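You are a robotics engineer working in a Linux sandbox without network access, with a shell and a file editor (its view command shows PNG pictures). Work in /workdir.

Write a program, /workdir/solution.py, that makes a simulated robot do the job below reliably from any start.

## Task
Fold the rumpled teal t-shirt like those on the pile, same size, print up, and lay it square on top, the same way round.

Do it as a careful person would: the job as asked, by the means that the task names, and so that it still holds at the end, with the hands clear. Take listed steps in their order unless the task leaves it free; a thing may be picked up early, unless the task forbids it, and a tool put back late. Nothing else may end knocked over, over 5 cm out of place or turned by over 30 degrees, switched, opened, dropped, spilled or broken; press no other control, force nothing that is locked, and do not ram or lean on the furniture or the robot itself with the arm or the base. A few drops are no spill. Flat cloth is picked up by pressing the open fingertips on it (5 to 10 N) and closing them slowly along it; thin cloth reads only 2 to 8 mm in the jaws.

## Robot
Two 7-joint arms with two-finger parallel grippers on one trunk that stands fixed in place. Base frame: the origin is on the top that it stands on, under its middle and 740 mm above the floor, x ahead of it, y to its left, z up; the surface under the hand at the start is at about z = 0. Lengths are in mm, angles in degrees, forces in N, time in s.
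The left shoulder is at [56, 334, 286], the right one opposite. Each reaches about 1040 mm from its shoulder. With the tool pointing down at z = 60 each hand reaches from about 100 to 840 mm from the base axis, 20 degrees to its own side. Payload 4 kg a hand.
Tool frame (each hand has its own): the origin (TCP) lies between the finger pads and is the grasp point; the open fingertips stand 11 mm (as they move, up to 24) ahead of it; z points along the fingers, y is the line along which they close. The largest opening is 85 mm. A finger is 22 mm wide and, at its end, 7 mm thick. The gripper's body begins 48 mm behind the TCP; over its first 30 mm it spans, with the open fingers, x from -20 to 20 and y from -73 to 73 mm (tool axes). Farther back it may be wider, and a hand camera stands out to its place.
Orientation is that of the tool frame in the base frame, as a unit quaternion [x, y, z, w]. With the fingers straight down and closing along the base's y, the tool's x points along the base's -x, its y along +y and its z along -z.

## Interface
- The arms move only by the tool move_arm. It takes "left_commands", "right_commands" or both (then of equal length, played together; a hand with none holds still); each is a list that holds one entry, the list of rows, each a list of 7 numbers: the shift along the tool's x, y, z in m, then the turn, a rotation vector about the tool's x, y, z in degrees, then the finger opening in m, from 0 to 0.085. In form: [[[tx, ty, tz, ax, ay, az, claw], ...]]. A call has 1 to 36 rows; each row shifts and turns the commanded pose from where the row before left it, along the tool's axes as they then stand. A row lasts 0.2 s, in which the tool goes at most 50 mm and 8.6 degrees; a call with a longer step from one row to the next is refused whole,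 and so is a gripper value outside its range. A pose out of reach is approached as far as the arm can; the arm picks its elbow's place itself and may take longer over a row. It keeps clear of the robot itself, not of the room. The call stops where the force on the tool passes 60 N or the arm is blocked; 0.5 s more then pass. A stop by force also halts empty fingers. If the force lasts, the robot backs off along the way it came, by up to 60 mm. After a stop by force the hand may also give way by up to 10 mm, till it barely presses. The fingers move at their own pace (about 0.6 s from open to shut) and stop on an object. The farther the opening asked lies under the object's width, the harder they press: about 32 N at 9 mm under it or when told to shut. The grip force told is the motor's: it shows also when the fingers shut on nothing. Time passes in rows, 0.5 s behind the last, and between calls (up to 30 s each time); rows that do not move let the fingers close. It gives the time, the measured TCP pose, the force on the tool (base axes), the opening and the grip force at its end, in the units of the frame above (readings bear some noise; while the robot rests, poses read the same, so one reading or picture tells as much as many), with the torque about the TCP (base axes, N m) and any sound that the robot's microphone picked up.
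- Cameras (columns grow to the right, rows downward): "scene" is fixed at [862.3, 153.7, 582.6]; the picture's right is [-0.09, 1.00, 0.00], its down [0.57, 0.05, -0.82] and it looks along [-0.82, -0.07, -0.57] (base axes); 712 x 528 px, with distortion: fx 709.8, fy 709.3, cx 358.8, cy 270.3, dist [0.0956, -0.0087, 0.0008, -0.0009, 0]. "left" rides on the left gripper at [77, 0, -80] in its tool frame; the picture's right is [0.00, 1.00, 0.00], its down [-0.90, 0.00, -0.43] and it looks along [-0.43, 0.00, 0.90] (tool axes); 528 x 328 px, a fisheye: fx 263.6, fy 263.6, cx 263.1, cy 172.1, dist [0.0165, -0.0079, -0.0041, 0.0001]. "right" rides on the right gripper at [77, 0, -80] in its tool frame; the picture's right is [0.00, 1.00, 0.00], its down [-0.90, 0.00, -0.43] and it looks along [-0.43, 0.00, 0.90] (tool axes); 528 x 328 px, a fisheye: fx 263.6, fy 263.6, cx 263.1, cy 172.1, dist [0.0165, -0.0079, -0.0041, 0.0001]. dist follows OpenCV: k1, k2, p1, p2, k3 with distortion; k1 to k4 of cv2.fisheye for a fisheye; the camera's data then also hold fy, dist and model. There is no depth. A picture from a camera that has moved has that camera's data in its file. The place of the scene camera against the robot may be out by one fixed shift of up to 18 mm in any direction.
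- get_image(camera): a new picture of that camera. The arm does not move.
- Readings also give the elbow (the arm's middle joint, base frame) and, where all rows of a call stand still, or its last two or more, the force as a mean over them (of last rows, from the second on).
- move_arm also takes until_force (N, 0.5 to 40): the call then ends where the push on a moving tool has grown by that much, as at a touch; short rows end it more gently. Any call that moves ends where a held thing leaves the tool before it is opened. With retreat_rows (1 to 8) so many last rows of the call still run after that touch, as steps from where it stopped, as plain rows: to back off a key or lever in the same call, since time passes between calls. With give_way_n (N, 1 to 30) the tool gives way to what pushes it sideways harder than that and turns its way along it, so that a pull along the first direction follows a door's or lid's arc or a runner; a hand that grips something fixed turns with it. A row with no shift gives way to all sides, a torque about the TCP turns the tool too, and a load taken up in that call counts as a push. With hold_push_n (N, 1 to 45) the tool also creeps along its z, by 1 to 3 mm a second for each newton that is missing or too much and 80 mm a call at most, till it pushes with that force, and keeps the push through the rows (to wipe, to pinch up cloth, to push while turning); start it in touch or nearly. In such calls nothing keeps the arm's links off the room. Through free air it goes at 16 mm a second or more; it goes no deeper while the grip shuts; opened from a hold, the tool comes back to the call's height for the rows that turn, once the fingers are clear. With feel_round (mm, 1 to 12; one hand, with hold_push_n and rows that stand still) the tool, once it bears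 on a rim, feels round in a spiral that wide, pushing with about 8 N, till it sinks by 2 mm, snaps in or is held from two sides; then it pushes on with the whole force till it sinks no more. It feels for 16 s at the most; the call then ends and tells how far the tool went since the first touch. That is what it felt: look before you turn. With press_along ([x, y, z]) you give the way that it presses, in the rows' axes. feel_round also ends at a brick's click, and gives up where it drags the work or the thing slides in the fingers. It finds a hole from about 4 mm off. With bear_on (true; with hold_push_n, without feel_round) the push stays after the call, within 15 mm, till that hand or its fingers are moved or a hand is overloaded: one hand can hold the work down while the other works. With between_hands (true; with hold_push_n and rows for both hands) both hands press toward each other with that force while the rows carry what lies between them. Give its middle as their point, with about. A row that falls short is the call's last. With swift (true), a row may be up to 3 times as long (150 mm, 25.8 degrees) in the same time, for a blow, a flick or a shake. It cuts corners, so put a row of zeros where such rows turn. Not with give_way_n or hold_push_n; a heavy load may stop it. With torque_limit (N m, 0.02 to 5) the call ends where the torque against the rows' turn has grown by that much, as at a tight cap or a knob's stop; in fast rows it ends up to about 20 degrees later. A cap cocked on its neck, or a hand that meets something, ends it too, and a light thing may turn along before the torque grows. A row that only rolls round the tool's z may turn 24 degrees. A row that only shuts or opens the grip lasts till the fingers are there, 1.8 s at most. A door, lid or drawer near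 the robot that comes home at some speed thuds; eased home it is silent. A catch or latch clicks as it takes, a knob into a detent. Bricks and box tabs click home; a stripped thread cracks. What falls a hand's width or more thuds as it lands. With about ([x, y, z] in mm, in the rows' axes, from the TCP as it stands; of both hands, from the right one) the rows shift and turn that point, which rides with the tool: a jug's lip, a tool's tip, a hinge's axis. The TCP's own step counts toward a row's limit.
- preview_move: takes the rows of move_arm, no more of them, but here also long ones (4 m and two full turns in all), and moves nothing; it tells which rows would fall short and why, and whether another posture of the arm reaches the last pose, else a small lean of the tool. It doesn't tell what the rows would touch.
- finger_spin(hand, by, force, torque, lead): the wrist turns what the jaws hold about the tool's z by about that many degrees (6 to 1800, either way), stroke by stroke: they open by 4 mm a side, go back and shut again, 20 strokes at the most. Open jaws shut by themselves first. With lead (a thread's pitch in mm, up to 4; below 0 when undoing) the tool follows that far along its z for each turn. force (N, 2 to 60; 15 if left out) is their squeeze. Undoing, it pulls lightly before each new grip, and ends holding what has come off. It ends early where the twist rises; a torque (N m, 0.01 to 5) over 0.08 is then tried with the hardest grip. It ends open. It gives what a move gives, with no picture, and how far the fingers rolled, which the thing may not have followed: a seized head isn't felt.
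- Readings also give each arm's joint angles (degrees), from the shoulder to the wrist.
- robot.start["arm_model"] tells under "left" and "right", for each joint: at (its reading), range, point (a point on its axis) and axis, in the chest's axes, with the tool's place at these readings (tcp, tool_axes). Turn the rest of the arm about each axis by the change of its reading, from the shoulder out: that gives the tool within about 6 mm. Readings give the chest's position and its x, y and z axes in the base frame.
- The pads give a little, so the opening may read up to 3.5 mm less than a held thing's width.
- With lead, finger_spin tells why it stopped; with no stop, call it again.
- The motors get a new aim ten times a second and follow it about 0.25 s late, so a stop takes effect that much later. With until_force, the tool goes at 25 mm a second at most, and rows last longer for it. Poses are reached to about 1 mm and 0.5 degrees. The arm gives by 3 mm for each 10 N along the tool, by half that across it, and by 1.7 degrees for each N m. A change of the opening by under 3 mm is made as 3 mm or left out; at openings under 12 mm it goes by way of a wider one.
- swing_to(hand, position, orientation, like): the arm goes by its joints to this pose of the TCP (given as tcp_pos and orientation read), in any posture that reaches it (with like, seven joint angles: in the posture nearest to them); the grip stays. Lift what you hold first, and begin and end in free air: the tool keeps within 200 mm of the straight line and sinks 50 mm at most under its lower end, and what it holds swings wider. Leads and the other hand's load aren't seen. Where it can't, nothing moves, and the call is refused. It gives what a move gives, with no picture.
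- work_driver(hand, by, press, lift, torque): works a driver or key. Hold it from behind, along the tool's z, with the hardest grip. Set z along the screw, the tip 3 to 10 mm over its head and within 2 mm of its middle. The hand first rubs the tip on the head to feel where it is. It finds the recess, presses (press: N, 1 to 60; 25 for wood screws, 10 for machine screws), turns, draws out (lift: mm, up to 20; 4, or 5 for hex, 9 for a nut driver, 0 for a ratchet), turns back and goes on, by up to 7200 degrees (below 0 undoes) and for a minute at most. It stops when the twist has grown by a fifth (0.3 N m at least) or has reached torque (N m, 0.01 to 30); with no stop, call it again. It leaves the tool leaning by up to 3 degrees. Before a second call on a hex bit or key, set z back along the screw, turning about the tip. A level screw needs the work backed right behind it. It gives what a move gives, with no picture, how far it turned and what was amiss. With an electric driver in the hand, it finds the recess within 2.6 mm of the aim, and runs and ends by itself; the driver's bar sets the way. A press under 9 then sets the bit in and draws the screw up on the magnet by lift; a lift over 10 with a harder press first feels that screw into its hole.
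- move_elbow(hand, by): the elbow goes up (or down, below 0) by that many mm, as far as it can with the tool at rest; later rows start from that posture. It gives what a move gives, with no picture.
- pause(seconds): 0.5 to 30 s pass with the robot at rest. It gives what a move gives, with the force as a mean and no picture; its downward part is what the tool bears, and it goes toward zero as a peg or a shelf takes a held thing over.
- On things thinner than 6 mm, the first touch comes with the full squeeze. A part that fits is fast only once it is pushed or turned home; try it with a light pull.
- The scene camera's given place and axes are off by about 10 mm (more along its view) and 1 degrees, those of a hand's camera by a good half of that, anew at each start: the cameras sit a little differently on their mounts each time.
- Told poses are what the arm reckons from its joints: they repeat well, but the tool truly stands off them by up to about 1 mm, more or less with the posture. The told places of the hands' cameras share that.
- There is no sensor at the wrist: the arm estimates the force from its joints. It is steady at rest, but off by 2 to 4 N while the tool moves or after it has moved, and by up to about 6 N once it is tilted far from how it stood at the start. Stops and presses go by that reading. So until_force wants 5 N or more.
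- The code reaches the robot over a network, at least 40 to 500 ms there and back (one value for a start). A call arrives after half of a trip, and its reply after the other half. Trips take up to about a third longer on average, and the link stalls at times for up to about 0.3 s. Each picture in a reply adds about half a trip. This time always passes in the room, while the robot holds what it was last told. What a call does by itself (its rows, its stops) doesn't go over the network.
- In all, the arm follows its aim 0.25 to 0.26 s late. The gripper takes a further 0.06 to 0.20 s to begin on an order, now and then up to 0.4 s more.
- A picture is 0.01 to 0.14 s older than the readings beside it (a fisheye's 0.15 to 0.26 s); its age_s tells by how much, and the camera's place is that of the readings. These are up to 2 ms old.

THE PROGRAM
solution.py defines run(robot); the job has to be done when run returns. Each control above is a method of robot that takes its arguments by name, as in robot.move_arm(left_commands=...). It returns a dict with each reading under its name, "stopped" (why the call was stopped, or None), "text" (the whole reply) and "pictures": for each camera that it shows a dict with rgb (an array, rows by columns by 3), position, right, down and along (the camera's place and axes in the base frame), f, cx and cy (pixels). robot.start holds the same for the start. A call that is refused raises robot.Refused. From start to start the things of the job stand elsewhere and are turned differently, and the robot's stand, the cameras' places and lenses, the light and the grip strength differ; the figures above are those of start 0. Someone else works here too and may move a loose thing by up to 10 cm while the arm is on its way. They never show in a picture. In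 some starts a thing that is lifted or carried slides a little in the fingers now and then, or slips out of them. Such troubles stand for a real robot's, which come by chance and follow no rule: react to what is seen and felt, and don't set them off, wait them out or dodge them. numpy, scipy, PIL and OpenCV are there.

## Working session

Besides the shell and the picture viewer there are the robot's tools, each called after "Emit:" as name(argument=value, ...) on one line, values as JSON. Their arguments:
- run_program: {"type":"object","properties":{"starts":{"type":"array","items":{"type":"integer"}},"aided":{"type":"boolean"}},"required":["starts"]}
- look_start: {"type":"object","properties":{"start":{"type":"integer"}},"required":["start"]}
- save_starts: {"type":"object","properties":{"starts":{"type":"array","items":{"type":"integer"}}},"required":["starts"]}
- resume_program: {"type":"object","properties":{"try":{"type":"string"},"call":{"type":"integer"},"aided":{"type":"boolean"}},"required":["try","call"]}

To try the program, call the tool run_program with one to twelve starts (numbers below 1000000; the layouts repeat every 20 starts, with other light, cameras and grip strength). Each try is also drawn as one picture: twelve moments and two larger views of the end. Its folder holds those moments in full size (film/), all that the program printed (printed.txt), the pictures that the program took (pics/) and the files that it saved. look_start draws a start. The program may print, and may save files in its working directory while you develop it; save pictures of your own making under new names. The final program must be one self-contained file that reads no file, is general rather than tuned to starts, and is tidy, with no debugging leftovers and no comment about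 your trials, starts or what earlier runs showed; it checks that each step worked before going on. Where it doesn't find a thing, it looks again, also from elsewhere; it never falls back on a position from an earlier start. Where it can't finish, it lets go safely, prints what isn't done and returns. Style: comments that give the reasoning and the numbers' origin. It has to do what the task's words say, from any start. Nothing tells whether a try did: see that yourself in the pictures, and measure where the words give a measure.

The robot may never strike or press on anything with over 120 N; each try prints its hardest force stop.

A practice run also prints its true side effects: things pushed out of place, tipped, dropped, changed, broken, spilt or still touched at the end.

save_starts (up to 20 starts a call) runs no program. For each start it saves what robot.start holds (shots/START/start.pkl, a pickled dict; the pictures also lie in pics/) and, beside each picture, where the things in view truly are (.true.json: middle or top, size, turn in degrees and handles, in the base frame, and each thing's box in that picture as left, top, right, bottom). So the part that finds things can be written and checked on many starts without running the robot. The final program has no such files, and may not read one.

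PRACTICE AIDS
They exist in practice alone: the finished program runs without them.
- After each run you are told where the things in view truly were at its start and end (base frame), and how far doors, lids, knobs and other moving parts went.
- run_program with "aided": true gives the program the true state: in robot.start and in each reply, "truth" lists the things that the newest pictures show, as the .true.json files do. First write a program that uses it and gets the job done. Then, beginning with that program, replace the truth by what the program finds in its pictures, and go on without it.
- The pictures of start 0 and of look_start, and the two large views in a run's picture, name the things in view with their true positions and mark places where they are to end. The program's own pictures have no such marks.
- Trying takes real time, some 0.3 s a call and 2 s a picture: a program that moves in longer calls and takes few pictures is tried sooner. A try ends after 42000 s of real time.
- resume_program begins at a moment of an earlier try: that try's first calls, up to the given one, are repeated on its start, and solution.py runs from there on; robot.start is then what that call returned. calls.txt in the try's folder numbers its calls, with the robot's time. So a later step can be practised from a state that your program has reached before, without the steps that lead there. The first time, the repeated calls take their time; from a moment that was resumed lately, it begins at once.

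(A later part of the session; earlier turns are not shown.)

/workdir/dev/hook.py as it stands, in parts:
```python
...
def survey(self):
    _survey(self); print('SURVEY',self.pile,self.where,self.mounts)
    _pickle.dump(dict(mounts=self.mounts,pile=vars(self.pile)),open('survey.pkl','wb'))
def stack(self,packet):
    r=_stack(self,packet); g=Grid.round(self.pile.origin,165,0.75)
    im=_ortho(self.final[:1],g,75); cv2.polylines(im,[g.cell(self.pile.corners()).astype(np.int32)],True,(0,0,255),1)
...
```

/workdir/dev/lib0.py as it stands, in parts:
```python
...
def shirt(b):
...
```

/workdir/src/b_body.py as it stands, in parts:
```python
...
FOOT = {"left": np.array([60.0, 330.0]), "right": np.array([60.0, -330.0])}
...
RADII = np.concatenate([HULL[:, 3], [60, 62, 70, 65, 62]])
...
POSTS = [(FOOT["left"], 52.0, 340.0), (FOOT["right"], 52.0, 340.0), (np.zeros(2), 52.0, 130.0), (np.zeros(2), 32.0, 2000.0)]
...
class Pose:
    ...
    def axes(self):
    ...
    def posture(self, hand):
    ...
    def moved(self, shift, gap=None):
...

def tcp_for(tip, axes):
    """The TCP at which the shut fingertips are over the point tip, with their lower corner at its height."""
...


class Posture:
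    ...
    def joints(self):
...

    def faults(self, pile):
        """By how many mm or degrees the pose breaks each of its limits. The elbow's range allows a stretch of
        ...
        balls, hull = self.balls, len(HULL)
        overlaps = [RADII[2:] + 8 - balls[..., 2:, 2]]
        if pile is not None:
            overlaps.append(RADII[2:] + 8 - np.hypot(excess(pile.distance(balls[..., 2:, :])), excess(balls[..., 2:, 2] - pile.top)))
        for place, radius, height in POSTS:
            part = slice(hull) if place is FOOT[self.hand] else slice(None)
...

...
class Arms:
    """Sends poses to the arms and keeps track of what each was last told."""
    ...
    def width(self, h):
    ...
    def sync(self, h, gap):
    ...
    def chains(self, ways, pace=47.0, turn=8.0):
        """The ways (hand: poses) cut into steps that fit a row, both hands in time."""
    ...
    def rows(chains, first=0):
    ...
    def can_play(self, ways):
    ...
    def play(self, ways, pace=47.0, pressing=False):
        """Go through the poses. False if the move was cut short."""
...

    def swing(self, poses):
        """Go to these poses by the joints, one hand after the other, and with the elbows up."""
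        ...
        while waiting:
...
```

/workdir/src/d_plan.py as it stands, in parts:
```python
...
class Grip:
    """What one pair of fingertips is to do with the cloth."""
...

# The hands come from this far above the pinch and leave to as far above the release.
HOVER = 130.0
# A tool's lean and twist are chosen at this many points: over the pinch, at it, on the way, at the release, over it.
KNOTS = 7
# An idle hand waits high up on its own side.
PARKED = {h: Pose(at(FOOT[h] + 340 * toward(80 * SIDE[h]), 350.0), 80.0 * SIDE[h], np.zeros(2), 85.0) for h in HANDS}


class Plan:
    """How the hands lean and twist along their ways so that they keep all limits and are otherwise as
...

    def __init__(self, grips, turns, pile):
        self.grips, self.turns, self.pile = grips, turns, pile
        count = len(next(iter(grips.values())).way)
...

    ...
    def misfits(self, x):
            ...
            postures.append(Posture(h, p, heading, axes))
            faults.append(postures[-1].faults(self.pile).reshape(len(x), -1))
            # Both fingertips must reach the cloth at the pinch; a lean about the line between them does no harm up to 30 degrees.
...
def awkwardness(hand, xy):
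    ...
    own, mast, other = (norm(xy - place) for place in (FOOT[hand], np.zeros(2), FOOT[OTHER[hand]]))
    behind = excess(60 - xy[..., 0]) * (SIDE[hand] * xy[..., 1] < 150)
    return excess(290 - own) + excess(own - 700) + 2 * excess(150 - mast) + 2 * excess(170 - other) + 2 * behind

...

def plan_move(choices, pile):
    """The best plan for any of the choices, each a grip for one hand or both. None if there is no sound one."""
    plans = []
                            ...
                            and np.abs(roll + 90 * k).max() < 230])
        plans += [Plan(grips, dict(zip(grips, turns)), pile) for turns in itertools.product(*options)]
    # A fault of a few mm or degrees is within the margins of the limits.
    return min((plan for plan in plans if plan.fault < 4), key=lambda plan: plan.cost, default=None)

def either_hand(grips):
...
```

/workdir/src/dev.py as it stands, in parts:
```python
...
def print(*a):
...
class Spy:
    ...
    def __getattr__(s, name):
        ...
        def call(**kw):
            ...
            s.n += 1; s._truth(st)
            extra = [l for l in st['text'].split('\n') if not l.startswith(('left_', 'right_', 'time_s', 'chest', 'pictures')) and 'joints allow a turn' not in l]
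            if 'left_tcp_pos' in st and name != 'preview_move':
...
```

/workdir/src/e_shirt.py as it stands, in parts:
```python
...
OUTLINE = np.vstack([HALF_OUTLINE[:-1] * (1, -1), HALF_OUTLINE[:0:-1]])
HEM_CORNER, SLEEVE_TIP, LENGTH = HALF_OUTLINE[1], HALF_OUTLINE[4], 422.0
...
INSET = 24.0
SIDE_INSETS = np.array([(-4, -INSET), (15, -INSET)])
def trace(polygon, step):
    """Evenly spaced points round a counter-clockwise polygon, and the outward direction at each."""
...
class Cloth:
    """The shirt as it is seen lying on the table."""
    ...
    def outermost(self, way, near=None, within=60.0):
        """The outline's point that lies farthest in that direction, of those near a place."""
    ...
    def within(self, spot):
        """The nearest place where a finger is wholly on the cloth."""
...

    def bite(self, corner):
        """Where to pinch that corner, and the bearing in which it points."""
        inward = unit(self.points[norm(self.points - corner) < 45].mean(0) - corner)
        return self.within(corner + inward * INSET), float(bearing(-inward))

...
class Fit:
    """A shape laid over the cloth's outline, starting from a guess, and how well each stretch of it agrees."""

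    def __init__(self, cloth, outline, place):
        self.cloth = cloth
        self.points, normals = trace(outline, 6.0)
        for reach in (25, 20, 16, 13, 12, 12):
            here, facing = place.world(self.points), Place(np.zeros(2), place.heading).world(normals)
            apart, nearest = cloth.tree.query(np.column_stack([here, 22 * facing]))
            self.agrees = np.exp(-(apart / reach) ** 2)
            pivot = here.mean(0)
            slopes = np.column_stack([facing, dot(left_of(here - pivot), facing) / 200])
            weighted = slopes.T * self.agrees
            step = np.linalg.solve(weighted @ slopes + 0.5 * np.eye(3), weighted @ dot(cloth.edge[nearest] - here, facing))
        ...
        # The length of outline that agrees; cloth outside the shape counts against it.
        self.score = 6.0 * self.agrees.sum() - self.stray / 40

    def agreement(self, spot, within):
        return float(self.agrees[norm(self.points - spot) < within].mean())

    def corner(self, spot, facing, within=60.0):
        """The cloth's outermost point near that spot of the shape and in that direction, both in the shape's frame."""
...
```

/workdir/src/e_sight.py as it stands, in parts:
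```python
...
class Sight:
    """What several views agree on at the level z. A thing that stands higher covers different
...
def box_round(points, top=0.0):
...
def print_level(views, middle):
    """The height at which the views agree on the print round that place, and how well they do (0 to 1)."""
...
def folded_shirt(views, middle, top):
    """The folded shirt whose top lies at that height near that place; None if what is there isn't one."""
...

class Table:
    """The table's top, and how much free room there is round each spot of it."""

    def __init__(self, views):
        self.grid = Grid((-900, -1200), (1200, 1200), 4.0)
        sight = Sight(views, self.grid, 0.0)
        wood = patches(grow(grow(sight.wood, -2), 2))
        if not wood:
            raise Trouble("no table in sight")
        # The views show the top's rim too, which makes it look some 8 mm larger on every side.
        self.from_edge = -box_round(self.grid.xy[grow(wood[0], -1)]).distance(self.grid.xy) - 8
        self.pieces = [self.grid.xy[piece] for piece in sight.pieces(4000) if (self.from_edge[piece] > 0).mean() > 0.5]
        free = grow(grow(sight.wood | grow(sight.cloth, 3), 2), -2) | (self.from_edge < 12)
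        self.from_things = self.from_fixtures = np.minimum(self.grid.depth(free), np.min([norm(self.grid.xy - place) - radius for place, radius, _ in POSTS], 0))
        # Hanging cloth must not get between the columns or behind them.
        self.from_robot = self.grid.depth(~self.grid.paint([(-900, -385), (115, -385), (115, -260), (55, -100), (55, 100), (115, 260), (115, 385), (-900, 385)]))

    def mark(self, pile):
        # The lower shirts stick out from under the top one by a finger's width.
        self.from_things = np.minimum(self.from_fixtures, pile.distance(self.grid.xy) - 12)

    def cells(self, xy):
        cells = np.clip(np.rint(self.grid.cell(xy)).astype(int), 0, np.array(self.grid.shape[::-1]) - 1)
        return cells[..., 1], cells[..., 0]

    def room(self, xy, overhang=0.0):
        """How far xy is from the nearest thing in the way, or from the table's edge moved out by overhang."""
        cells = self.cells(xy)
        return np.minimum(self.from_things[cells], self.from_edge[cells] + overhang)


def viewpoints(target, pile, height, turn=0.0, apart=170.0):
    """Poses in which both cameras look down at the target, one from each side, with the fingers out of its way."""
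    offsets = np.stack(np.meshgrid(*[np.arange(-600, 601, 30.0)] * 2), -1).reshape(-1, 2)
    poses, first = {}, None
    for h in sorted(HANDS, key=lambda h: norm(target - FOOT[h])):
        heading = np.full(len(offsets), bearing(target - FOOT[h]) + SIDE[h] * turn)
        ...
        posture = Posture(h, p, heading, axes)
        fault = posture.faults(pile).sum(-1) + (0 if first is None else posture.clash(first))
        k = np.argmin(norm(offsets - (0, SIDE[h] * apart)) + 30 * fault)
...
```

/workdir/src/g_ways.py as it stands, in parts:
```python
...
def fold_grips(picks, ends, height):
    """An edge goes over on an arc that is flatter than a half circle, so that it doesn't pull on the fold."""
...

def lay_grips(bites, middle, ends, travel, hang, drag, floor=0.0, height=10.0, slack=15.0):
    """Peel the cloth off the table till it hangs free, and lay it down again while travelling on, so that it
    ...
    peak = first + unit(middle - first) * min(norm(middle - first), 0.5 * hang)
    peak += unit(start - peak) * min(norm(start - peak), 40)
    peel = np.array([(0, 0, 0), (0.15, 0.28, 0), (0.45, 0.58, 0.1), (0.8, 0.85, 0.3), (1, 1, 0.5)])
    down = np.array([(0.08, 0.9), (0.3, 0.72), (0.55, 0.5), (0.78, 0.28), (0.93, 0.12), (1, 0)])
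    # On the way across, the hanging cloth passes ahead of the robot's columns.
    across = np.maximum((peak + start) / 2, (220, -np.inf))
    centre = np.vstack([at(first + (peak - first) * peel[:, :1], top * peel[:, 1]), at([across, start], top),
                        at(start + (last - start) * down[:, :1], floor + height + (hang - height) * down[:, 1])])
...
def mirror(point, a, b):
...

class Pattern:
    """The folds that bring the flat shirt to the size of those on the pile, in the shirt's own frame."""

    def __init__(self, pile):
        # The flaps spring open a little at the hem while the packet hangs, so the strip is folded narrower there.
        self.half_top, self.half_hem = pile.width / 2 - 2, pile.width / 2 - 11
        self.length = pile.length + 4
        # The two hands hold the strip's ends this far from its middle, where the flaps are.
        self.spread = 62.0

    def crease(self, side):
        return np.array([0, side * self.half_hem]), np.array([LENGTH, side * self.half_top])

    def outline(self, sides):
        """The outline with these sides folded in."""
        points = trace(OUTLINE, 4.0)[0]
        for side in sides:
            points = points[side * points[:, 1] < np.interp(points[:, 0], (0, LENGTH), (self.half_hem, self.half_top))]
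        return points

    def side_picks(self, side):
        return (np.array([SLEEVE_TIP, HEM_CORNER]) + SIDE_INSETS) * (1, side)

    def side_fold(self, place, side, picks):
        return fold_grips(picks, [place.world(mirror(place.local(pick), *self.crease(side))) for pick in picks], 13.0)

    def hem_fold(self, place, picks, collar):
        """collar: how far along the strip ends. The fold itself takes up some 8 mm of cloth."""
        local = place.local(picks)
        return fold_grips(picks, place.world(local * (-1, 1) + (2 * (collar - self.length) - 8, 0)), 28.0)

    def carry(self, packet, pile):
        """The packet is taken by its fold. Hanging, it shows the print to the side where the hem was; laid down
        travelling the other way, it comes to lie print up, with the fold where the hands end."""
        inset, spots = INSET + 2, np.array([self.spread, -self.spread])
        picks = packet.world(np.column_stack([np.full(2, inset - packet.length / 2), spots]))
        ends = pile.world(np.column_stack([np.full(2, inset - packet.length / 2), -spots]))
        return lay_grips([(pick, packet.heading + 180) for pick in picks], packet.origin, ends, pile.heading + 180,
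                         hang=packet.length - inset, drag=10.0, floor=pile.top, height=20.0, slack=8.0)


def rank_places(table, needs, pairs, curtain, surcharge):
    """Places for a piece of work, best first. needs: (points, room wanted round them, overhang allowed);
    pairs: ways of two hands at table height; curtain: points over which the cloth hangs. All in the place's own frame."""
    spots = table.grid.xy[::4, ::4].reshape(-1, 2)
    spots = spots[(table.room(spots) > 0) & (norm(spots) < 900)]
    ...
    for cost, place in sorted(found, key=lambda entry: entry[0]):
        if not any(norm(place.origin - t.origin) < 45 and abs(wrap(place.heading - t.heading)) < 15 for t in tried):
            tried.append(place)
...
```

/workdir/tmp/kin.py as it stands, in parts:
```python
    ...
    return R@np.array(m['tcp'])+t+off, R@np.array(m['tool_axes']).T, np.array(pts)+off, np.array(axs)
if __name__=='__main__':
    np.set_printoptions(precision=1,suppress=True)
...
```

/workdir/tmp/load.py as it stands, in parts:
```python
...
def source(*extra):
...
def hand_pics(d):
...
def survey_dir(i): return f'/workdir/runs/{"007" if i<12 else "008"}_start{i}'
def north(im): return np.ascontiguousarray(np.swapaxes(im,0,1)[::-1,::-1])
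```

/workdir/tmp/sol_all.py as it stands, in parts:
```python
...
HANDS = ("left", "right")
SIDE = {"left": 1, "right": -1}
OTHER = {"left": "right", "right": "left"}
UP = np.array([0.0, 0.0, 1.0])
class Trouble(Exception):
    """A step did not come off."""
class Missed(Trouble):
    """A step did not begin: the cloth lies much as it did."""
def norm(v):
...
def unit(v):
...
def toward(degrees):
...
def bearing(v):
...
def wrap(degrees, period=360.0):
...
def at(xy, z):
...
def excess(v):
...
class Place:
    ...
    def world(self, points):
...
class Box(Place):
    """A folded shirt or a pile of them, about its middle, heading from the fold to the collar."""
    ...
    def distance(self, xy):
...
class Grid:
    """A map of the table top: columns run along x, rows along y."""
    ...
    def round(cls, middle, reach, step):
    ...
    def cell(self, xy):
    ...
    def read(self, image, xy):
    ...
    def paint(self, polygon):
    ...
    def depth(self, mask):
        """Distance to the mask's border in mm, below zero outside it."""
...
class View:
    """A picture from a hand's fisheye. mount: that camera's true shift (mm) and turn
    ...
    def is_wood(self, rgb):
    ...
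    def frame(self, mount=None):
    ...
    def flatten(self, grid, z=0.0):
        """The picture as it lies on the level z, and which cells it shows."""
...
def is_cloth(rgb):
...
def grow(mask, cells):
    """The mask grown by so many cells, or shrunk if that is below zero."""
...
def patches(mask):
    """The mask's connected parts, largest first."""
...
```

View /workdir/tmp/a.png

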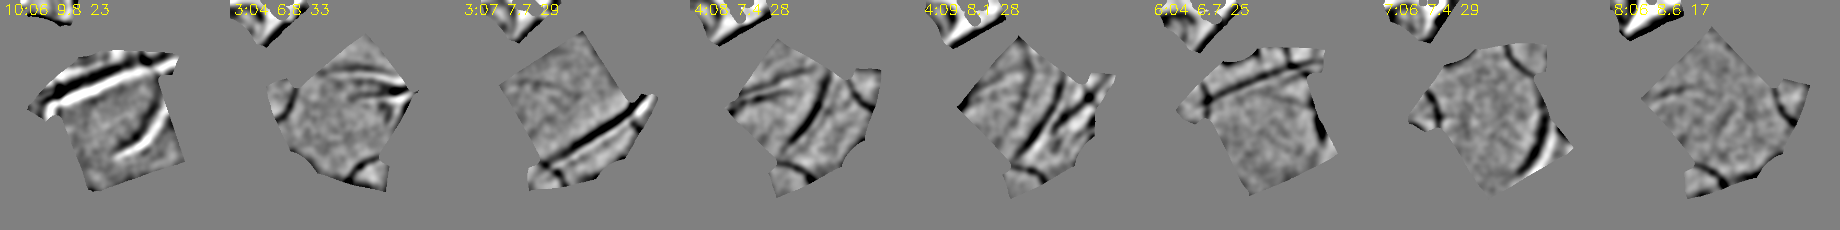

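```bash
cd /workdir && python3 - <<'EOF'
def sub(p,*pairs):
    s=open(p).read()
    for a,b in pairs:
        assert s.count(a)==1,(p,a,s.count(a))
        s=s.replace(a,b)
    open(p,'w').write(s)
s=open('src/b_body.py').read()
i=s.index('    def swing(self, poses):')
s=s[:i]+'''    def swing_one(self, h, pose):
        """Go to the pose by the joints, and with the elbow up. False if no way is found."""
        try:
            self.now = self.robot.swing_to(hand=h, position=pose.p.tolist(), like=pose.posture(h).joints(),
                                           orientation=Rotation.from_matrix(pose.axes()).as_quat().tolist())
        except self.robot.Refused:
            return False
        self.aim[h] = replace(pose, gap=self.aim[h].gap)
        self.sync(h, self.aim[h].gap)
        if self.now["stopped"] or norm(self.aim[h].p - pose.p) > 15:
            raise Trouble(f"the {h} arm was stopped on its way")
        return True

    def swing(self, poses):
        """Take both hands to these poses, one after the other. False if no way is found."""
        # The hand whose goal is farther from the other arm goes first, and so makes way.
        order = sorted(HANDS, key=lambda h: -norm(poses[h].posture(h).balls[:, None] - self.aim[OTHER[h]].posture(OTHER[h]).balls).min())
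        for hands in (order, order[::-1]):
            if all(self.swing_one(h, poses[h]) for h in hands):
                return True
        # A swing keeps near the straight line and wide of the other arm. So go round by the front, stop short, and close in by rows.
        short = {h: poses[h].moved(at(70 * unit(poses[h].p - poses[OTHER[h]].p), 40.0)) for h in HANDS}
        for hands in (order, order[::-1]):
            for h in hands:
                self.swing_one(h, AHEAD[h])
            if all(self.swing_one(h, short[h]) for h in hands):
                return self.play({h: [replace(poses[h], gap=self.aim[h].gap)] for h in HANDS})
        return False
'''
open('src/b_body.py','w').write(s)
sub('src/b_body.py',
('def faults(self, pile):','def faults(self, table):'),
('''        overlaps = [RADII[2:] + 8 - balls[..., 2:, 2]]
        if pile is not None:
            overlaps.append(RADII[2:] + 8 - np.hypot(excess(pile.distance(balls[..., 2:, :])), excess(balls[..., 2:, 2] - pile.top)))
''','''        overlaps = [RADII[2:] + 8 - balls[..., 2:, 2], RADII[2:] + 8 - table.over_pile(balls[..., 2:, :]), RADII + 25 - table.over_fixtures(balls)]
'''),
('''def tcp_for(tip, axes):''','''# An idle hand waits high up on its own side, or ahead of its column.
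PARKED, AHEAD = ({h: Pose(at(FOOT[h] + 340 * toward(angle * SIDE[h]), 380.0), angle * SIDE[h], np.zeros(2), 85.0) for h in HANDS}
                 for angle in (80.0, 10.0))


def tcp_for(tip, axes):'''))
sub('src/d_plan.py',
('''# An idle hand waits high up on its own side.
PARKED = {h: Pose(at(FOOT[h] + 340 * toward(80 * SIDE[h]), 350.0), 80.0 * SIDE[h], np.zeros(2), 85.0) for h in HANDS}
''',''),
('''# The hands come from this far above the pinch and leave to as far above the release.
HOVER = 130.0''','''# The hands come from this far above the pinch and leave to as far above the release: a swing may sink by 50 mm.
HOVER = 160.0'''),
('''    def __init__(self, grips, turns, pile):
        self.grips, self.turns, self.pile = grips, turns, pile''','''    def __init__(self, grips, turns, table):
        self.grips, self.turns, self.table = grips, turns, table'''),
('faults(self.pile)','faults(self.table)'),
('''    behind = excess(60 - xy[..., 0]) * (SIDE[hand] * xy[..., 1] < 150)
''','''    behind = excess(60 - xy[..., 0]) * np.where(SIDE[hand] * xy[..., 1] < 330, 1, 0.2)
'''),
('''def plan_move(choices, pile):
    """The best plan for any of the choices, each a grip for one hand or both. None if there is no sound one."""''',
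'''def plan_moves(choices, table, tolerance=4.0):
    """The sound plans for the choices, each a grip for one hand or both, best first.
    A fault of up to tolerance, in mm or degrees, is left to the margins of the limits."""'''),
('Plan(grips, dict(zip(grips, turns)), pile)','Plan(grips, dict(zip(grips, turns)), table)'),
('''    # A fault of a few mm or degrees is within the margins of the limits.
    return min((plan for plan in plans if plan.fault < 4), key=lambda plan: plan.cost, default=None)''',
'''    return sorted((plan for plan in plans if plan.fault < tolerance), key=lambda plan: plan.cost)'''))
s=open('src/e_sight.py').read()
i=s.index('class Table:'); k=s.index('    def cells(self, xy):')
s=s[:i]+'''class Table:
    """The table's top, and how much free room there is round each spot of it."""

    def __init__(self, views):
        self.grid = grid = Grid((-900, -1200), (1200, 1200), 4.0)
        sight = Sight(views, grid, 0.0)
        wood = patches(grow(grow(sight.wood, -2), 2))
        if not wood:
            raise Trouble("no table in sight")
        # The views show the top's rim too, which makes it look some 8 mm larger on every side.
        self.from_edge = -box_round(grid.xy[grow(wood[0], -1)]).distance(grid.xy) - 8
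        self.pieces = [grid.xy[piece] for piece in sight.pieces(4000) if (self.from_edge[piece] > 0).mean() > 0.5]
        # Where no view shows wood or cloth, something stands.
        free = np.any([view.is_wood(rgb) & shown for view in views for rgb, shown in [view.flatten(grid)]], 0) | grow(sight.cloth, 5)
        posts = np.min([norm(grid.xy - place) - radius for place, radius, _ in POSTS], 0)
        fixtures = grow(grow(~free & (self.from_edge > 16) & (posts > 25), -1), 3)
        self.from_fixtures = ndimage.gaussian_filter(grid.depth(~fixtures).clip(-50, 400), 1.5)
        # Cloth and fingers give the fixtures a wide berth, as a light sign is soon knocked over.
        self.from_things = self.from_standing = np.minimum(self.from_fixtures - 30, posts)
        # Hanging cloth must not get between the columns or behind them.
        robot = [(-900, -385), (115, -385), (115, -260), (55, -100), (55, 100), (115, 260), (115, 385), (-900, 385)]
        self.from_robot = np.minimum(grid.depth(~grid.paint(robot)), self.from_fixtures)
        self.pile = None

    def mark(self, pile):
        # The lower shirts stick out from under the top one by a finger's width.
        self.pile, self.from_things = pile, np.minimum(self.from_standing, pile.distance(self.grid.xy) - 12)

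    def over_pile(self, points):
        return np.hypot(excess(self.pile.distance(points)), excess(points[..., 2] - self.pile.top))

    def over_fixtures(self, points):
        # What stands on a shop's table is taken to be 10 cm tall.
        return np.hypot(excess(self.grid.read(self.from_fixtures, points[..., :2])), excess(points[..., 2] - 100))

'''+s[k:]
open('src/e_sight.py','w').write(s)
sub('src/e_sight.py',('def viewpoints(target, pile, height','def viewpoints(target, table, height'),('posture.faults(pile)','posture.faults(table)'))
sub('src/e_shirt.py',
('''    def agreement(self, spot, within):
        return float(self.agrees[norm(self.points - spot) < within].mean())

''',''),
('''    def side_picks(self, side):
        """Where to pinch the sleeve's tip and the hem's corner on that side."""
        flip = np.array([1, side])
        corners = np.array([self.corner(SLEEVE_TIP * flip, (0.15, side), 90.0), self.corner(HEM_CORNER * flip, (-1, side))])
        return np.array([self.cloth.within(pick) for pick in self.place.world(corners + SIDE_INSETS * flip)])
''','''    def side_corners(self, side):
        return np.array([self.corner(SLEEVE_TIP * (1, side), (0.15, side), 90.0), self.corner(HEM_CORNER * (1, side), (-1, side))])

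    def side_misfits(self, side):
        """How far the sleeve's tip and the hem's corner on that side are from where they belong."""
        return norm(self.side_corners(side) - np.array([SLEEVE_TIP, HEM_CORNER]) * (1, side))

    def side_picks(self, side):
        """Where to pinch those two."""
        return np.array([self.cloth.within(pick) for pick in self.place.world(self.side_corners(side) + SIDE_INSETS * (1, side))])

    def end(self, across, way):
        """How far along the cloth ends on that line, toward the collar (way 1) or the hem (-1)."""
        local = self.place.local(self.cloth.edge)
        return local[np.argmax(way * local[:, 0] - 10 * excess(np.abs(local[:, 1] - across) - 5)), 0]

    def ridges(self):
        """The area of the flat shirt's body that is lighter or darker than its surroundings by over 4 percent, as slopes are."""
        grid, bands = self.cloth.grid, []
        for view in self.cloth.sight.views:
            rgb, shown = view.flatten(grid, 4.0)
            part = grow(is_cloth(rgb) & shown, -5) & self.cloth.mask
            fine, wide = (cv2.GaussianBlur(np.log(rgb[..., 1] + 1) * part, (0, 0), s) / (cv2.GaussianBlur(part * 1.0, (0, 0), s) + 1e-6)
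                          for s in (7 / grid.step, 30 / grid.step))
            bands.append(np.ma.array(fine - wide, mask=~part))
        # The sleeves' seams are dark too, and are left out.
        body = grid.paint(self.place.world([(15, -135), (230, -135), (260, -105), (385, -95), (385, 95), (260, 105), (230, 135), (15, 135)]))
        return (np.abs(np.ma.median(np.ma.stack(bands), 0).filled(0)) > 0.04)[body].sum() * grid.step ** 2
'''),
('''        self.points, normals = trace(outline, 6.0)
        for reach in (25, 20, 16, 13, 12, 12):
            here, facing = place.world(self.points), ''','''        points, normals = trace(outline, 6.0)
        for reach in (25, 20, 16, 13, 12, 12):
            here, facing = place.world(points), '''),
('self.agrees = np.exp','agrees = np.exp'),('slopes.T * self.agrees','slopes.T * agrees'),('6.0 * self.agrees.sum()','6.0 * agrees.sum()'),
('starting from a guess, and how well each stretch of it agrees.','starting from a guess, and how well it agrees.'))
EOF
cat > src/f_hands.py <<'EOF'


# ---------------------------------------------------------------- looking and handling

class Worker:
    """The robot with its eyes and hands, and what it knows of the table."""

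    def __init__(self, robot):
        self.robot, self.arms = robot, Arms(robot)
        self.mounts = {h: np.zeros(6) for h in HANDS}
        self.table = None
        # Where the fingers last let go of the cloth, and how many pinches in a row have come up empty.
        self.released, self.misses = np.zeros((0, 2)), 0

    def photos(self, poses):
        # The last rows stand still, as a fisheye's picture is up to 0.26 s old.
        self.arms.play({h: [pose, pose] for h, pose in poses.items()})
        return [View(h, self.robot.get_image(camera=h)["pictures"][h], self.mounts[h]) for h in poses]

    def look(self, target, height=600.0):
        """Four views of the target, so that fingers and arms hide no part of it in all of them."""
        views = []
        for poses in (viewpoints(target, self.table, height), viewpoints(target, self.table, height - 40, turn=45.0, apart=130.0)):
            if self.arms.swing(poses):
                views += self.photos(poses)
        if not views:
            raise Trouble("the cameras can't be brought over the table")
        return views

    def holds(self, h):
        # Empty jaws read 0, a single fold of this cloth about 2 mm.
        return self.arms.width(h) > 0.8

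    def ready(self, plan):
        """Go to where the plan begins. False if the arms can't get there, or can't follow it from there."""
        return (self.arms.swing({**PARKED, **{h: way[0] for h, way in plan.poses.items()}})
                and self.arms.can_play({h: way[1:] for h, way in plan.poses.items()}))

    def handle(self, plan, gap=32.0, wipe=24.0, pin=False, turn_back=False):
        """Pinch the cloth with jaws that open by gap, take it along the plan's ways, and let go of it.
        If it slips from one hand, the other lays it down all the same, or with turn_back where it came from."""
        arms, poses = self.arms, plan.poses
        self.pinch(plan, gap)
        self.released = np.array([grip.way[-1, :2] for grip in plan.grips.values()])
        grip = next(iter(plan.grips.values()))
        reached, last = 1, len(grip.way)
        for stop in ([grip.rest + 1] if grip.rest else []) + [last]:
            done = arms.play({h: way[reached + 1:stop + 1] for h, way in poses.items()})
            if not done or not all(self.holds(h) for h in poses):
                reached = min(range(reached, stop + 1), key=lambda k: sum(norm(way[k].p - arms.aim[h].p) for h, way in poses.items()))
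                if any(self.holds(h) for h in poses):
                    rest = range(reached, 1, -1) if turn_back else range(min(reached + 1, last), last + 1)
                    arms.play({h: [way[k] for k in rest or [2]] for h, way in poses.items()})
                self.drop(poses)
                raise Trouble("the cloth slipped on the way" if done or arms.now["stopped"] else "an arm fell short on the way")
            reached = stop
        self.let_go(plan, gap, wipe, pin)

    def drop(self, hands):
        """Open the jaws where they are, and rise."""
        aim = self.arms.aim
        self.arms.play({h: [aim[h].moved(0, 40.0), aim[h].moved(UP * excess(HOVER + 25 - aim[h].p[2]), 40.0)] for h in hands})

    def pinch(self, plan, gap):
        def across_edge(h):
            line = unit(plan.poses[h][1].axes()[:2, 1])
            return at(line * np.sign(line @ toward(plan.grips[h].out[0])), 0.0)

        # The inner finger stays where it is put down and pins the cloth, while the outer one sweeps the edge up to it.
        # Aiming 1 mm into the table presses with 5 to 8 N, as the arm gives by 3 mm for 10 N.
        steps = [(1, 45), (1, 10), (1, -1.2), (1, -1.2)] + [(s, -0.5) for s in np.linspace(1, 0, round(gap / 8) + 1)[1:]] + [(0, -0.5)]
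        deeper = 0.6 * min(self.misses, 2)
        ways = {h: [way[1].moved(across_edge(h) * gap * s / 2 + UP * (z - deeper), gap * s) for s, z in steps] for h, way in plan.poses.items()}
        self.misses += 1
        if not (self.arms.play({h: [plan.poses[h][0].moved(0, gap), way[0]] for h, way in ways.items()})
                and self.arms.play({h: way[1:] for h, way in ways.items()}, pressing=True)):
            self.drop(ways)
            raise Trouble("a hand met something on its way down")
        if not all(self.holds(h) for h in ways):
            self.drop(ways)
            raise Missed("a pinch came up empty")
        self.misses = 0

    def let_go(self, plan, gap, wipe, pin):
        """Open with the trailing finger at rest, so that the held edge unrolls forward, stroke it flat, and rise.
        With pin, that finger first comes down on the cloth and keeps it from springing back."""
        arms, ways = self.arms, {}
        if pin:
            arms.touch_down(plan.poses, 16.0)
        for h, way in plan.poses.items():
            line = unit(way[-2].axes()[:2, 1])
            on, here = at(line * (line @ unit((plan.grips[h].way[-1] - plan.grips[h].way[-2])[:2])), 0.0), arms.aim[h]
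            opening = [here.moved(on * (width / 2 - lag), width) for width, lag in [(12.0, 3), (gap * 0.7, 2), (gap, 0)]]
            stroke = [way[-2].moved(on * (gap / 2 + s) + UP * z, gap) for s, z in [(0, 0), (wipe, 0), (wipe, 35)]]
            ways[h] = opening + stroke + [way[-1].moved(0, gap)]
        if not arms.play(ways):
            self.drop(ways)
EOF
python3 - <<'EOF'
def sub(p,*pairs):
    s=open(p).read()
    for a,b in pairs:
        assert s.count(a)==1,(p,a,s.count(a))
        s=s.replace(a,b)
    open(p,'w').write(s)
sub('/workdir/src/b_body.py',('''    def swing_one(self, h, pose):''','''    def touch_down(self, hands, depth):
        """Sink by so much at most, till a hand presses lightly."""
        self.now = self.robot.move_arm(**self.rows(self.chains({h: [self.aim[h].moved(-UP * depth)] for h in hands}, pace=1.5)), until_force=5.0)
        for h in hands:
            self.sync(h, self.aim[h].gap)

    def swing_one(self, h, pose):'''))
p='/workdir/src/g_ways.py'; s=open(p).read()
i=s.index('class Pattern:'); k=s.index('def rank_places')
s=s[:i]+'''class Pattern:
    """The folds that bring the flat shirt to the size of those on the pile, in the shirt's own frame."""
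    # The two hands hold the strip's ends this far from its middle, where the flaps are, and the shoulders this far.
    SPREAD, SHOULDERS = np.array([66.0, -66.0]), np.array([112.0, -112.0])
    # A ridge across the shirt holds up to 25 mm of cloth; a pull by this much takes it out.
    PULL = 36.0

    def __init__(self, pile):
        # A fold takes up some 4 mm of the cloth on either side of it. The hem end is a little narrower, so that it hides under the chest.
        self.half_top, self.half_hem = pile.width / 2 + 3, pile.width / 2 - 1
        self.length = pile.length + 3
        # Where along the shirt the hem comes to lie, and the fingers that bring it there.
        self.hem = 2 * (LENGTH - 4 - self.length)
        self.clasp = self.hem - INSET

    def crease(self, side):
        return np.array([0, side * self.half_hem]), np.array([LENGTH, side * self.half_top])

    def outline(self, sides):
        """The outline with these sides folded in."""
        points = trace(OUTLINE, 4.0)[0]
        for side in sides:
            points = points[side * points[:, 1] < np.interp(points[:, 0], (0, LENGTH), (self.half_hem, self.half_top))]
        return points

    def side_picks(self, side):
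        return (np.array([SLEEVE_TIP, HEM_CORNER]) + SIDE_INSETS) * (1, side)

    def pull(self, place, edges, way):
        """The flat shirt is drawn a little way by its shoulders (way 1) or its hem (-1), which end so far along."""
        picks = place.world(np.column_stack([np.asarray(edges) - way * INSET, self.SHOULDERS]))
        out = place.heading + 90 - 90 * way
        path = at(np.outer([0, 0.15, 0.5, 0.85, 1], toward(out)) * self.PULL, np.array([0, 14, 18, 14, 10]))
        return either_hand([Grip(at(pick, 0.0) + path, np.full(len(path), out), 15.0) for pick in picks])

    def side_fold(self, place, side, picks):
        return fold_grips(picks, [place.world(mirror(place.local(pick), *self.crease(side))) for pick in picks], 13.0)

    def hem_fold(self, place, edges):
        """edges: how far along the strip begins, at the two places where it is held."""
        return fold_grips(place.world(np.column_stack([np.asarray(edges) + INSET, self.SPREAD])),
                          place.world(np.column_stack([np.full(2, self.clasp), self.SPREAD])), 22.0)

    def carry(self, place, packet, pile):
        """The packet is taken by shoulders and hem together, so that no flap can open while it hangs. Laid down
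        travelling toward the side where the hem was, it comes to lie print up, with the collar where the hands end."""
        picks = place.world(np.column_stack([np.full(2, self.clasp - 2), self.SPREAD]))
        local = packet.local(picks)
        return lay_grips([(pick, packet.heading) for pick in picks], packet.origin, pile.world(local * (1, -1)), pile.heading,
                         hang=packet.length / 2 + local[:, 0].mean(), drag=5.0, floor=pile.top, height=20.0, slack=8.0, stiff=True)


'''+s[k:]
open(p,'w').write(s)
sub(p,('floor=0.0, height=10.0, slack=15.0):','floor=0.0, height=10.0, slack=15.0, stiff=False):'),
('''    peak += unit(start - peak) * min(norm(start - peak), 40)
''','''    peak = clear_of_columns(peak + unit(start - peak) * min(norm(start - peak), 40))
'''),
('''    down = np.array([(0.08, 0.9), (0.3, 0.72), (0.55, 0.5), (0.78, 0.28), (0.93, 0.12), (1, 0)])
''','''    # Limp cloth is paid out straight down as the hands go on; a stiff packet tips over about its lower end.
    down = np.array([(0.1, 0.99), (0.36, 0.86), (0.62, 0.65), (0.83, 0.4), (0.96, 0.16), (1, 0)] if stiff else
                    [(0.08, 0.9), (0.3, 0.72), (0.55, 0.5), (0.78, 0.28), (0.93, 0.12), (1, 0)])
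'''),
('''    # On the way across, the hanging cloth passes ahead of the robot's columns.
    across = np.maximum((peak + start) / 2, (220, -np.inf))
''','''    across = clear_of_columns(np.maximum((peak + start) / 2, (220, -np.inf)))
'''),
('''def lay_grips(''','''def clear_of_columns(xy):
    """The nearest place where an arm can hold its hand high: not over its own column."""
    for foot in FOOT.values():
        xy = xy + unit(xy - foot) * excess(300 - norm(xy - foot))
    return xy


def lay_grips('''),
('''def rank_places(table, needs, pairs, curtain, surcharge):''','''def rank_places(table, needs, pairs, curtain, surcharge, apart):'''),
('''All in the place's own frame."""''','''All in the place's own frame.
    apart: by how many mm, or a third as many degrees, the places differ at least."""'''),
('norm(place.origin - t.origin) < 45 and abs(wrap(place.heading - t.heading)) < 15','norm(place.origin - t.origin) < apart and abs(wrap(place.heading - t.heading)) < apart / 3'))
EOF
cat > src/h_sites.py <<'EOF'


def flat_sites(table, pattern, side):
    """Where to fold the shirt, so that the hands can reach all that the folds need. It is laid down by that side, one pull short of there."""
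    picks = {s: pattern.side_picks(s) for s in (1, -1)}
    pairs = [[np.array([pick, mirror(pick, *pattern.crease(s))]) for pick in picks[s]] for s in (1, -1)]
    pairs.append([np.array([(along, across) for along in (INSET, pattern.hem / 2, pattern.clasp)]) for across in pattern.SPREAD])
    # The outer finger comes down beside each edge that is pinched, and must find the table there.
    beside = np.array([SLEEVE_TIP + (0, 15), HEM_CORNER + (10, 15), (-15, pattern.SPREAD[0]), (LENGTH + 10, pattern.SPREAD[0])])
    needs = [(trace(OUTLINE, 45.0)[0], 8, 20), (np.array([(80, 0), (195, 0), (310, 0)]), 100, 20), (np.vstack([beside, beside * (1, -1)]), 15, 0),
             (np.array([SLEEVE_TIP + (-30, 45), SLEEVE_TIP + (-90, 20), HEM_CORNER + (-25, 50)]) * (1, -side), 5, 100)]
    curtain = np.array([(-30, 310), (100, 310), (230, 310), (360, 310)]) * (1, -side)

    def turning(place):
        return 2 * excess(abs(wrap(place.heading - table.pile.heading - 180)) - 70)

    return rank_places(table, needs, pairs, curtain, turning, 45.0)


def site_cost(site, table, pattern, tolerance=4.0):
    """How hard the folds and the carry would be for a shirt lying there; infinite if one of them can't be done."""
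    packet = Box(site.world((LENGTH - pattern.length / 2, 0)), site.heading, pattern.length, table.pile.width, 20.0)
    total = 0.0
    for choices in [pattern.hem_fold(site, (0, 0)), pattern.carry(site, packet, table.pile),
                    *(pattern.side_fold(site, s, site.world(pattern.side_picks(s))) for s in (1, -1))]:
        plans = plan_moves(choices, table, tolerance)
        if not plans:
            return np.inf
        total += plans[0].cost
    return total


def lanes(table, middle):
    """Where to draw the shirt out by one corner, which ends at the place's origin, so that both its ends can be pinched."""
    line = np.column_stack([np.arange(-500, 1, 50.0), np.zeros(11)])
    needs = [(line[2:-1], 85, 30), (np.array([(10, 0), (-420, 0), (-500, 0)]), 50, 0), (np.array([(-560, 0)]), 20, 60)]
    return rank_places(table, needs, [(line[-1:], line[:3])], [(-560, 0)],
                       lambda place: 0.03 * norm(place.world([(-580, 0)])[:, 0] - middle) + 0.1 * norm(place.world([(-250, 0)])[:, 0] - (350, 0)), 90.0)


def spreads(table, a, b):
    """Where to lay the shirt down by two far ends, so that either end can be pinched together with the far corner."""
    half = np.array([(15, 250), (-100, 230), (-200, 180), (-280, 130), (-290, 40)], float)
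    needs = [(np.vstack([half, half * (1, -1)]), 15, 0), (np.array([(-120, -100), (-120, 0), (-120, 100)]), 100, 0),
             (np.array([(-330, -130), (-330, 0), (-330, 130)]), 5, 60)]
    pairs = [([(0, 220)], [(0, -220)])] + [([(0, 220 * s)], [(-260, 110 * s)]) for s in (1, -1)]
    return rank_places(table, needs, pairs, [(-330, -130), (-330, 0), (-330, 130)],
                       lambda place: 0.4 * abs(wrap(place.heading + 90 - bearing(a - b), 180)), 60.0)
EOF
cat > src/j_job.py <<'EOF'


# ---------------------------------------------------------------- the job

class Job(Worker):
    def survey(self):
        """Look over the whole table, learn how the hand cameras sit, and find the pile and the shirt."""
        def poses(x, y, z, heading, lean):
            return {h: Pose(np.array([x, y * SIDE[h], z], float), heading * SIDE[h], toward(heading * SIDE[h]) * lean, 85.0) for h in HANDS}

        if not self.arms.swing(poses(400, 330, 480, 0, 22)):
            raise Trouble("the cameras can't be brought over the table")
        views = []
        # Ahead, inward, outward, then two low ones: near and far views together tell a camera's shift from its turn.
        for spot in [(420, 230, 560, -20, 22), (330, 230, 540, -95, 22), (340, 480, 520, 70, 25), (330, 230, 300, -30, 25), (260, 300, 330, 40, 10)]:
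            views += self.photos(poses(*spot))
        for _ in range(2):
            calibrate(views, self.mounts, Grid((-200, -700), (900, 700), 2.0))
        self.table = Table(views)
        found = []
        for piece in self.table.pieces:
            top, agreement = print_level(views, piece.mean(0))
            box = folded_shirt(views, piece.mean(0), top)
            if box is not None and box.distance(piece.mean(0)) < 0:
                found.append((agreement, box))
        if not found:
            raise Trouble("no pile of folded shirts in sight")
        self.table.mark(max(found, key=lambda entry: entry[0])[1])
        self.pattern = Pattern(self.table.pile)
        others = [piece for piece in self.table.pieces if self.table.pile.distance(piece.mean(0)) > 0]
        if not others:
            raise Trouble("no rumpled shirt in sight")
        self.where, self.sites = others[0].mean(0), {}

    def find(self, level=4.0):
        """Look at the shirt."""
        for _ in range(3):
            sight = Sight(self.look(self.where), Grid.round(self.where, 560, 2.0), level, self.table.pile)
            pieces = [piece for piece in sight.pieces(2500) if (self.table.room(sight.grid.xy[piece]) > -10).mean() > 0.3]
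            if not pieces:
                continue
            cloth, aimed = Cloth(sight, pieces[0]), self.where
            self.where = cloth.middle
            if norm(cloth.middle - aimed) < 170:
                return cloth
        raise Trouble("the shirt is not to be seen")

    def begin(self, choices, tolerance=4.0):
        """The best plan for the choices that the arms can follow, with the hands at its beginning. None if there is none."""
        return next(filter(self.ready, plan_moves(choices, self.table, tolerance)[:2]), None)

    def begin_at(self, places, choices, tries):
        """The same at the first of the places where there is one, and that place."""
        for _, place in itertools.islice(places, tries):
            plan = self.begin(choices(place))
            if plan:
                return plan, place
        return None, None

    def draw_out(self, cloth):
        """Hang the shirt by one corner and trail it out on the table. What hung lowest is a true corner of it, and now lies farthest back."""
        corners = [*cloth.ends()] + [cloth.outermost(toward(way)) for way in range(0, 360, 45)]
        if len(self.released):
            corners.sort(key=lambda corner: -norm(corner - self.released).min())
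        for corner in corners:
            bite = cloth.bite(corner, self.misses)
            if self.table.room(bite[0] + 45 * toward(bite[1])) < 3:
                continue
            plan, lane = self.begin_at(lanes(self.table, cloth.middle), lambda lane: lay_grips(
                [bite], cloth.middle, [lane.origin], lane.heading, hang=510.0, drag=50.0, slack=20.0), 6)
            if plan:
                self.where = lane.world((-220, 0))
                return self.handle(plan, gap=self.gap())
        raise Trouble("no end of the shirt is within reach")

    def gap(self):
        return 32.0 + 8 * min(self.misses, 2)

    def spread(self, cloth):
        """Lift the shirt by both ends and lay it down sideways: it then lies open but for one fold along that line."""
        bites = [cloth.bite(corner, self.misses) for corner in cloth.ends()]
        if min(self.table.room(pick + 45 * toward(out)) for pick, out in bites) < 3:
            return False
        half = min(norm(bites[0][0] - bites[1][0]), 450.0) / 2
        plan, place = self.begin_at(spreads(self.table, *cloth.ends()), lambda place: [
            choice for s in (1, -1) for choice in lay_grips(bites, cloth.middle, place.world([(0, s * half), (0, -s * half)]),
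                                                            place.heading, hang=310.0, drag=35.0, slack=20.0)], 12)
        if plan:
            self.where = place.world((-130, 0))
            self.handle(plan, gap=self.gap(), wipe=0.0)
        return plan is not None

    def good_sites(self, side):
        """The sites at which all the folds can be done, best first."""
        found = []
        for cost, site in itertools.islice(flat_sites(self.table, self.pattern, side), 16):
            key = (*site.origin, site.heading)
            if key not in self.sites:
                self.sites[key] = site_cost(site, self.table, self.pattern)
            if np.isfinite(self.sites[key]):
                found.append((cost + 6 * self.sites[key], site))
            if len(found) == 5:
                break
        return sorted(found, key=lambda entry: entry[0])

    def lay_flat(self, cloth, fit, side, to):
        """Lift the shirt by the sleeve and the hem of one side and trail it out where it is to be folded, with
        those corners on the side 'to' of it. If that is its other side, it has been turned over."""
        bites = [(pick, fit.place.heading + 90 * side) for pick in fit.side_picks(side)]
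        if min(self.table.room(pick + 40 * toward(out)) for pick, out in bites) < 0:
            return False
        ends = self.pattern.side_picks(to) - (self.pattern.PULL, 0)
        plan, site = self.begin_at(self.good_sites(to), lambda site: lay_grips(
            bites, cloth.middle, site.world(ends), site.heading + 90 * to, hang=SLEEVE_TIP[1] + abs(ends[:, 1].mean()) + 10, drag=60.0), 5)
        if plan:
            self.where = site.world((LENGTH / 2, 0))
            self.handle(plan, gap=self.gap())
        return plan is not None

    def smooth(self, fit, way):
        """Pull the ridges out of the flat shirt, by its shoulders (way 1) or its hem (-1)."""
        edges = [fit.end(across, way) for across in self.pattern.SHOULDERS]
        plan = self.begin(self.pattern.pull(fit.place, edges, way), 10.0)
        if plan:
            self.handle(plan)
        return plan is not None

    def open_up(self):
        """Work the shirt open till it lies flat and smooth, print down, where it can be folded."""
        pulls = 0
        for _ in range(16):
            cloth = self.find()
            fit = cloth.fit(OUTLINE)[0]
            print_up = len(cloth.ink) * cloth.grid.step ** 2 > 500
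            misfits = {s: fit.side_misfits(s) for s in (1, -1)}
            whole = fit.stray < 2000 and fit.missing < 5000 and all(sleeve < 45 and hem < 22 for sleeve, hem in misfits.values())
            print('fit', round(fit.score), fit.place, 'stray', fit.stray, 'missing', fit.missing, np.round(list(misfits.values())).tolist(), print_up, 'area', cloth.area, 'len', norm(np.subtract(*cloth.ends())), 'ridges', fit.ridges() if fit.score > 900 else '')
            try:
                if whole and not print_up and pulls < 3:
                    if fit.ridges() < (1500, 3500, 5000)[pulls] and np.isfinite(site_cost(fit.place, self.table, self.pattern, 8.0)):
                        return fit
                    if pulls < 2 and self.smooth(fit, (1, -1)[pulls]):
                        pulls += 1
                        continue
                pulls = 0
                # The corners that were last held may have a tuck in them, which a pinch there would keep.
                sides = sorted((s for s in misfits if fit.score > 330 and misfits[s].max() < 52),
                               key=lambda s: misfits[s].sum() + 40 * np.all(norm(fit.side_picks(s)[:, None] - self.released).min(1, initial=999) < 50))
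                if any(self.lay_flat(cloth, fit, s, s * turn) for turn in ((-1, 1) if print_up else (1, -1)) for s in sides):
                    continue
                if len(self.released) != 1 or norm(np.subtract(*cloth.ends())) < 440 or not self.spread(cloth):
                    self.draw_out(cloth)
            except Trouble as trouble:
                print(trouble)
        raise Trouble("the shirt would not lie flat")

    def fold_over(self, choices, **how):
        plan = self.begin(choices, 14.0)
        if plan is None:
            raise Trouble("the hands can't reach the next fold")
        self.handle(plan, **how)

    def fold_sides(self, fit):
        pattern, done = self.pattern, []
        for side in (1, -1):
            self.fold_over(pattern.side_fold(fit.place, side, fit.side_picks(side)))
            done.append(side)
            self.where = fit.place.world((LENGTH / 2, 0))
            fit = Fit(self.find(), pattern.outline(done), fit.place)
            print('fold', side, round(fit.score), fit.place, 'stray', fit.stray, 'missing', fit.missing)
            if fit.stray > 1500 or fit.missing > 4000:
                raise Trouble("a side fold is not straight")
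        return fit

    def fold_hem(self, fit):
        """The hem goes up to the shoulders. Gives the packet."""
        pattern = self.pattern
        self.fold_over(pattern.hem_fold(fit.place, [fit.end(across, -1) for across in pattern.SPREAD]), gap=36.0, wipe=0.0, pin=True)
        self.where = fit.place.world((LENGTH - pattern.length / 2, 0))
        local = fit.place.local(self.find(10.0).edge)
        low, high = np.percentile(local, (4, 96), axis=0)
        packet = Box(fit.place.world((low + high) / 2), fit.place.heading, *(high - low), 20.0)
        print('packet', packet, local.min(0), local.max(0), 'hem', pattern.hem)
        return packet

    def stack(self, place, packet):
        gap = LENGTH - self.pattern.clasp + 6
        self.fold_over(self.pattern.carry(place, packet, self.table.pile), gap=gap, wipe=30.0, pin=True, turn_back=True)
        self.final = self.look(self.table.pile.origin, 480.0)

    def do(self):
        self.survey()
        for _ in range(2):
            fit = self.open_up()
            try:
                fit = self.fold_sides(fit)
                return self.stack(fit.place, self.fold_hem(fit))
            except Trouble as trouble:
                print(trouble)
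        raise Trouble("the shirt is not folded")


def run(robot):
    job = Job(robot)
    try:
        job.do()
    except Trouble as trouble:
        print("Not done:", trouble)
    job.arms.swing(PARKED)
EOF
python3 - <<'EOF'
p='/workdir/src/e_shirt.py'; s=open(p).read()
s=s.replace('''    def bite(self, corner):
        """Where to pinch that corner, and the bearing in which it points."""''','''    def bite(self, corner, misses):
        """Where to pinch that corner, farther in after pinches that came up empty, and the bearing in which it points."""''').replace('corner + inward * INSET)','corner + inward * (INSET + 8 * min(misses, 2)))')
open(p,'w').write(s)
p='/workdir/dev/hook.py'; s=open(p).read()
s=s.replace('self.pile','self.table.pile').replace('def stack(self,packet):\n    r=_stack(self,packet)','def stack(self,*a):\n    r=_stack(self,*a)')
open(p,'w').write(s)
p='/workdir/src/dev.py'; s=open(p).read()
s=s.replace("'time_s', 'chest', 'pictures')","'time_s', 'chest', 'pictures', 'stops so far')")
open(p,'w').write(s)
EOF
cat > tmp/t15.py <<'EOF'
# tables for all layouts, with sites
import sys; sys.path.insert(0,'/workdir/tmp')
from load import *; import time
from multiprocessing import Pool
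S=source(); np.set_printoptions(precision=0,suppress=True,legacy='1.25')
M=pickle.load(open('/workdir/tmp/mounts.pkl','rb')); P=pickle.load(open('/workdir/tmp/piles.pkl','rb'))
def mk(i):
    j=S.Job.__new__(S.Job); j.mounts=M[i]['mounts']; j.table=S.Table([S.View(p[0],p[1],j.mounts[p[0]]) for p in hand_pics(survey_dir(i))])
    j.table.mark(S.Box(**P[i])); j.pattern=S.Pattern(j.table.pile); j.sites={}; j.released=np.zeros((0,2)); j.misses=0; return j
def one(i):
    j=mk(i); T=j.table; g=T.grid; im=np.dstack([(T.room(g.xy)>0)*120]*3).astype(np.uint8); im[T.from_fixtures<0]=(255,0,0); out=f'{i}'; t=time.time()
    for side,col in ((1,(0,255,0)),(-1,(0,128,255))):
        ss=j.good_sites(side); out+=f' | {len(ss)}'
        for c,site in ss[:1]:
            cv2.polylines(im,[g.cell(site.world(S.OUTLINE)).astype(np.int32)],True,col,1); out+=f' {c:.0f} {site.origin} {site.heading:.0f} {j.sites[(*site.origin,site.heading)]:.0f}'
    c,p=next(S.spreads(T,np.array([0,1.]),np.zeros(2))); cv2.polylines(im,[g.cell(p.world([(0,220),(0,-220),(-290,0)])).astype(np.int32)],True,(255,255,0),1); out+=f' | spread {c:.0f}'
    c,p=next(S.lanes(T,np.array([350,0.]))); cv2.polylines(im,[g.cell(p.world([(-30,15),(0,0),(-480,0)])).astype(np.int32)],False,(255,0,255),1); out+=f' lane {c:.0f} t {time.time()-t:.0f}'
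    im=north(im[110:490,160:450]); cv2.putText(im,str(i),(5,35),0,1.0,(0,255,255),2); return im,out
if __name__=='__main__':
    R=Pool(2).map(one,[int(a) for a in sys.argv[1:]] or range(20),1); print('\n'.join(r[1] for r in R)); ims=[r[0] for r in R]
    while len(ims)%5: ims.append(ims[0]*0)
    cv2.imwrite('/workdir/tmp/a.png',np.vstack([np.hstack(ims[r:r+5]) for r in range(0,len(ims),5)]))
EOF
python3 - <<'EOF'
import sys; sys.path.insert(0,'/workdir/tmp')
from load import *
S=source(); D=pickle.load(open('/workdir/tmp/tables.pkl','rb'))
pickle.dump([dict(vars(D[i]['pile']),length=221.,width=185.) for i in range(20)],open('/workdir/tmp/piles.pkl','wb'))
pickle.dump([D[i]['heap'] for i in range(20)],open('/workdir/tmp/heaps.pkl','wb'))
EOF
export OMP_NUM_THREADS=1 OPENBLAS_NUM_THREADS=1; time python3 tmp/t15.py
```

```text
Still running in the background as job /tmp/bash_jobs.1000/b87d5aeeb567 (pid 4333).
```

View /workdir/tmp/a.png

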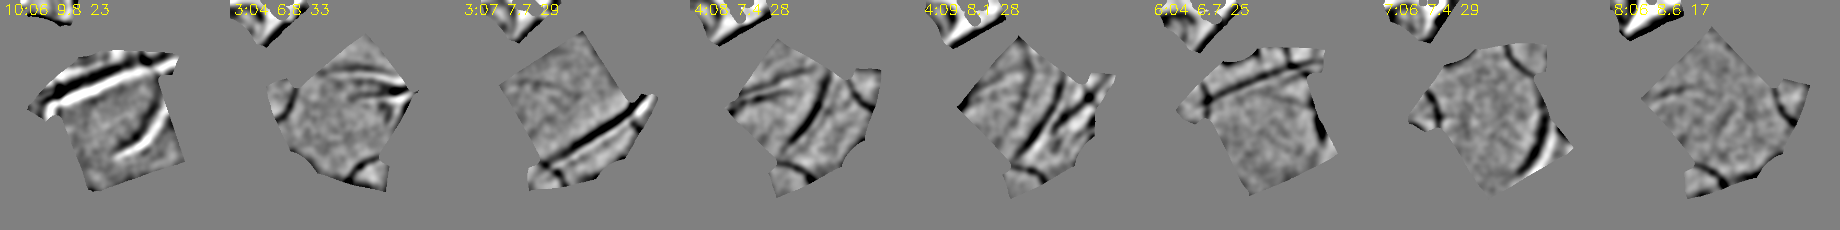

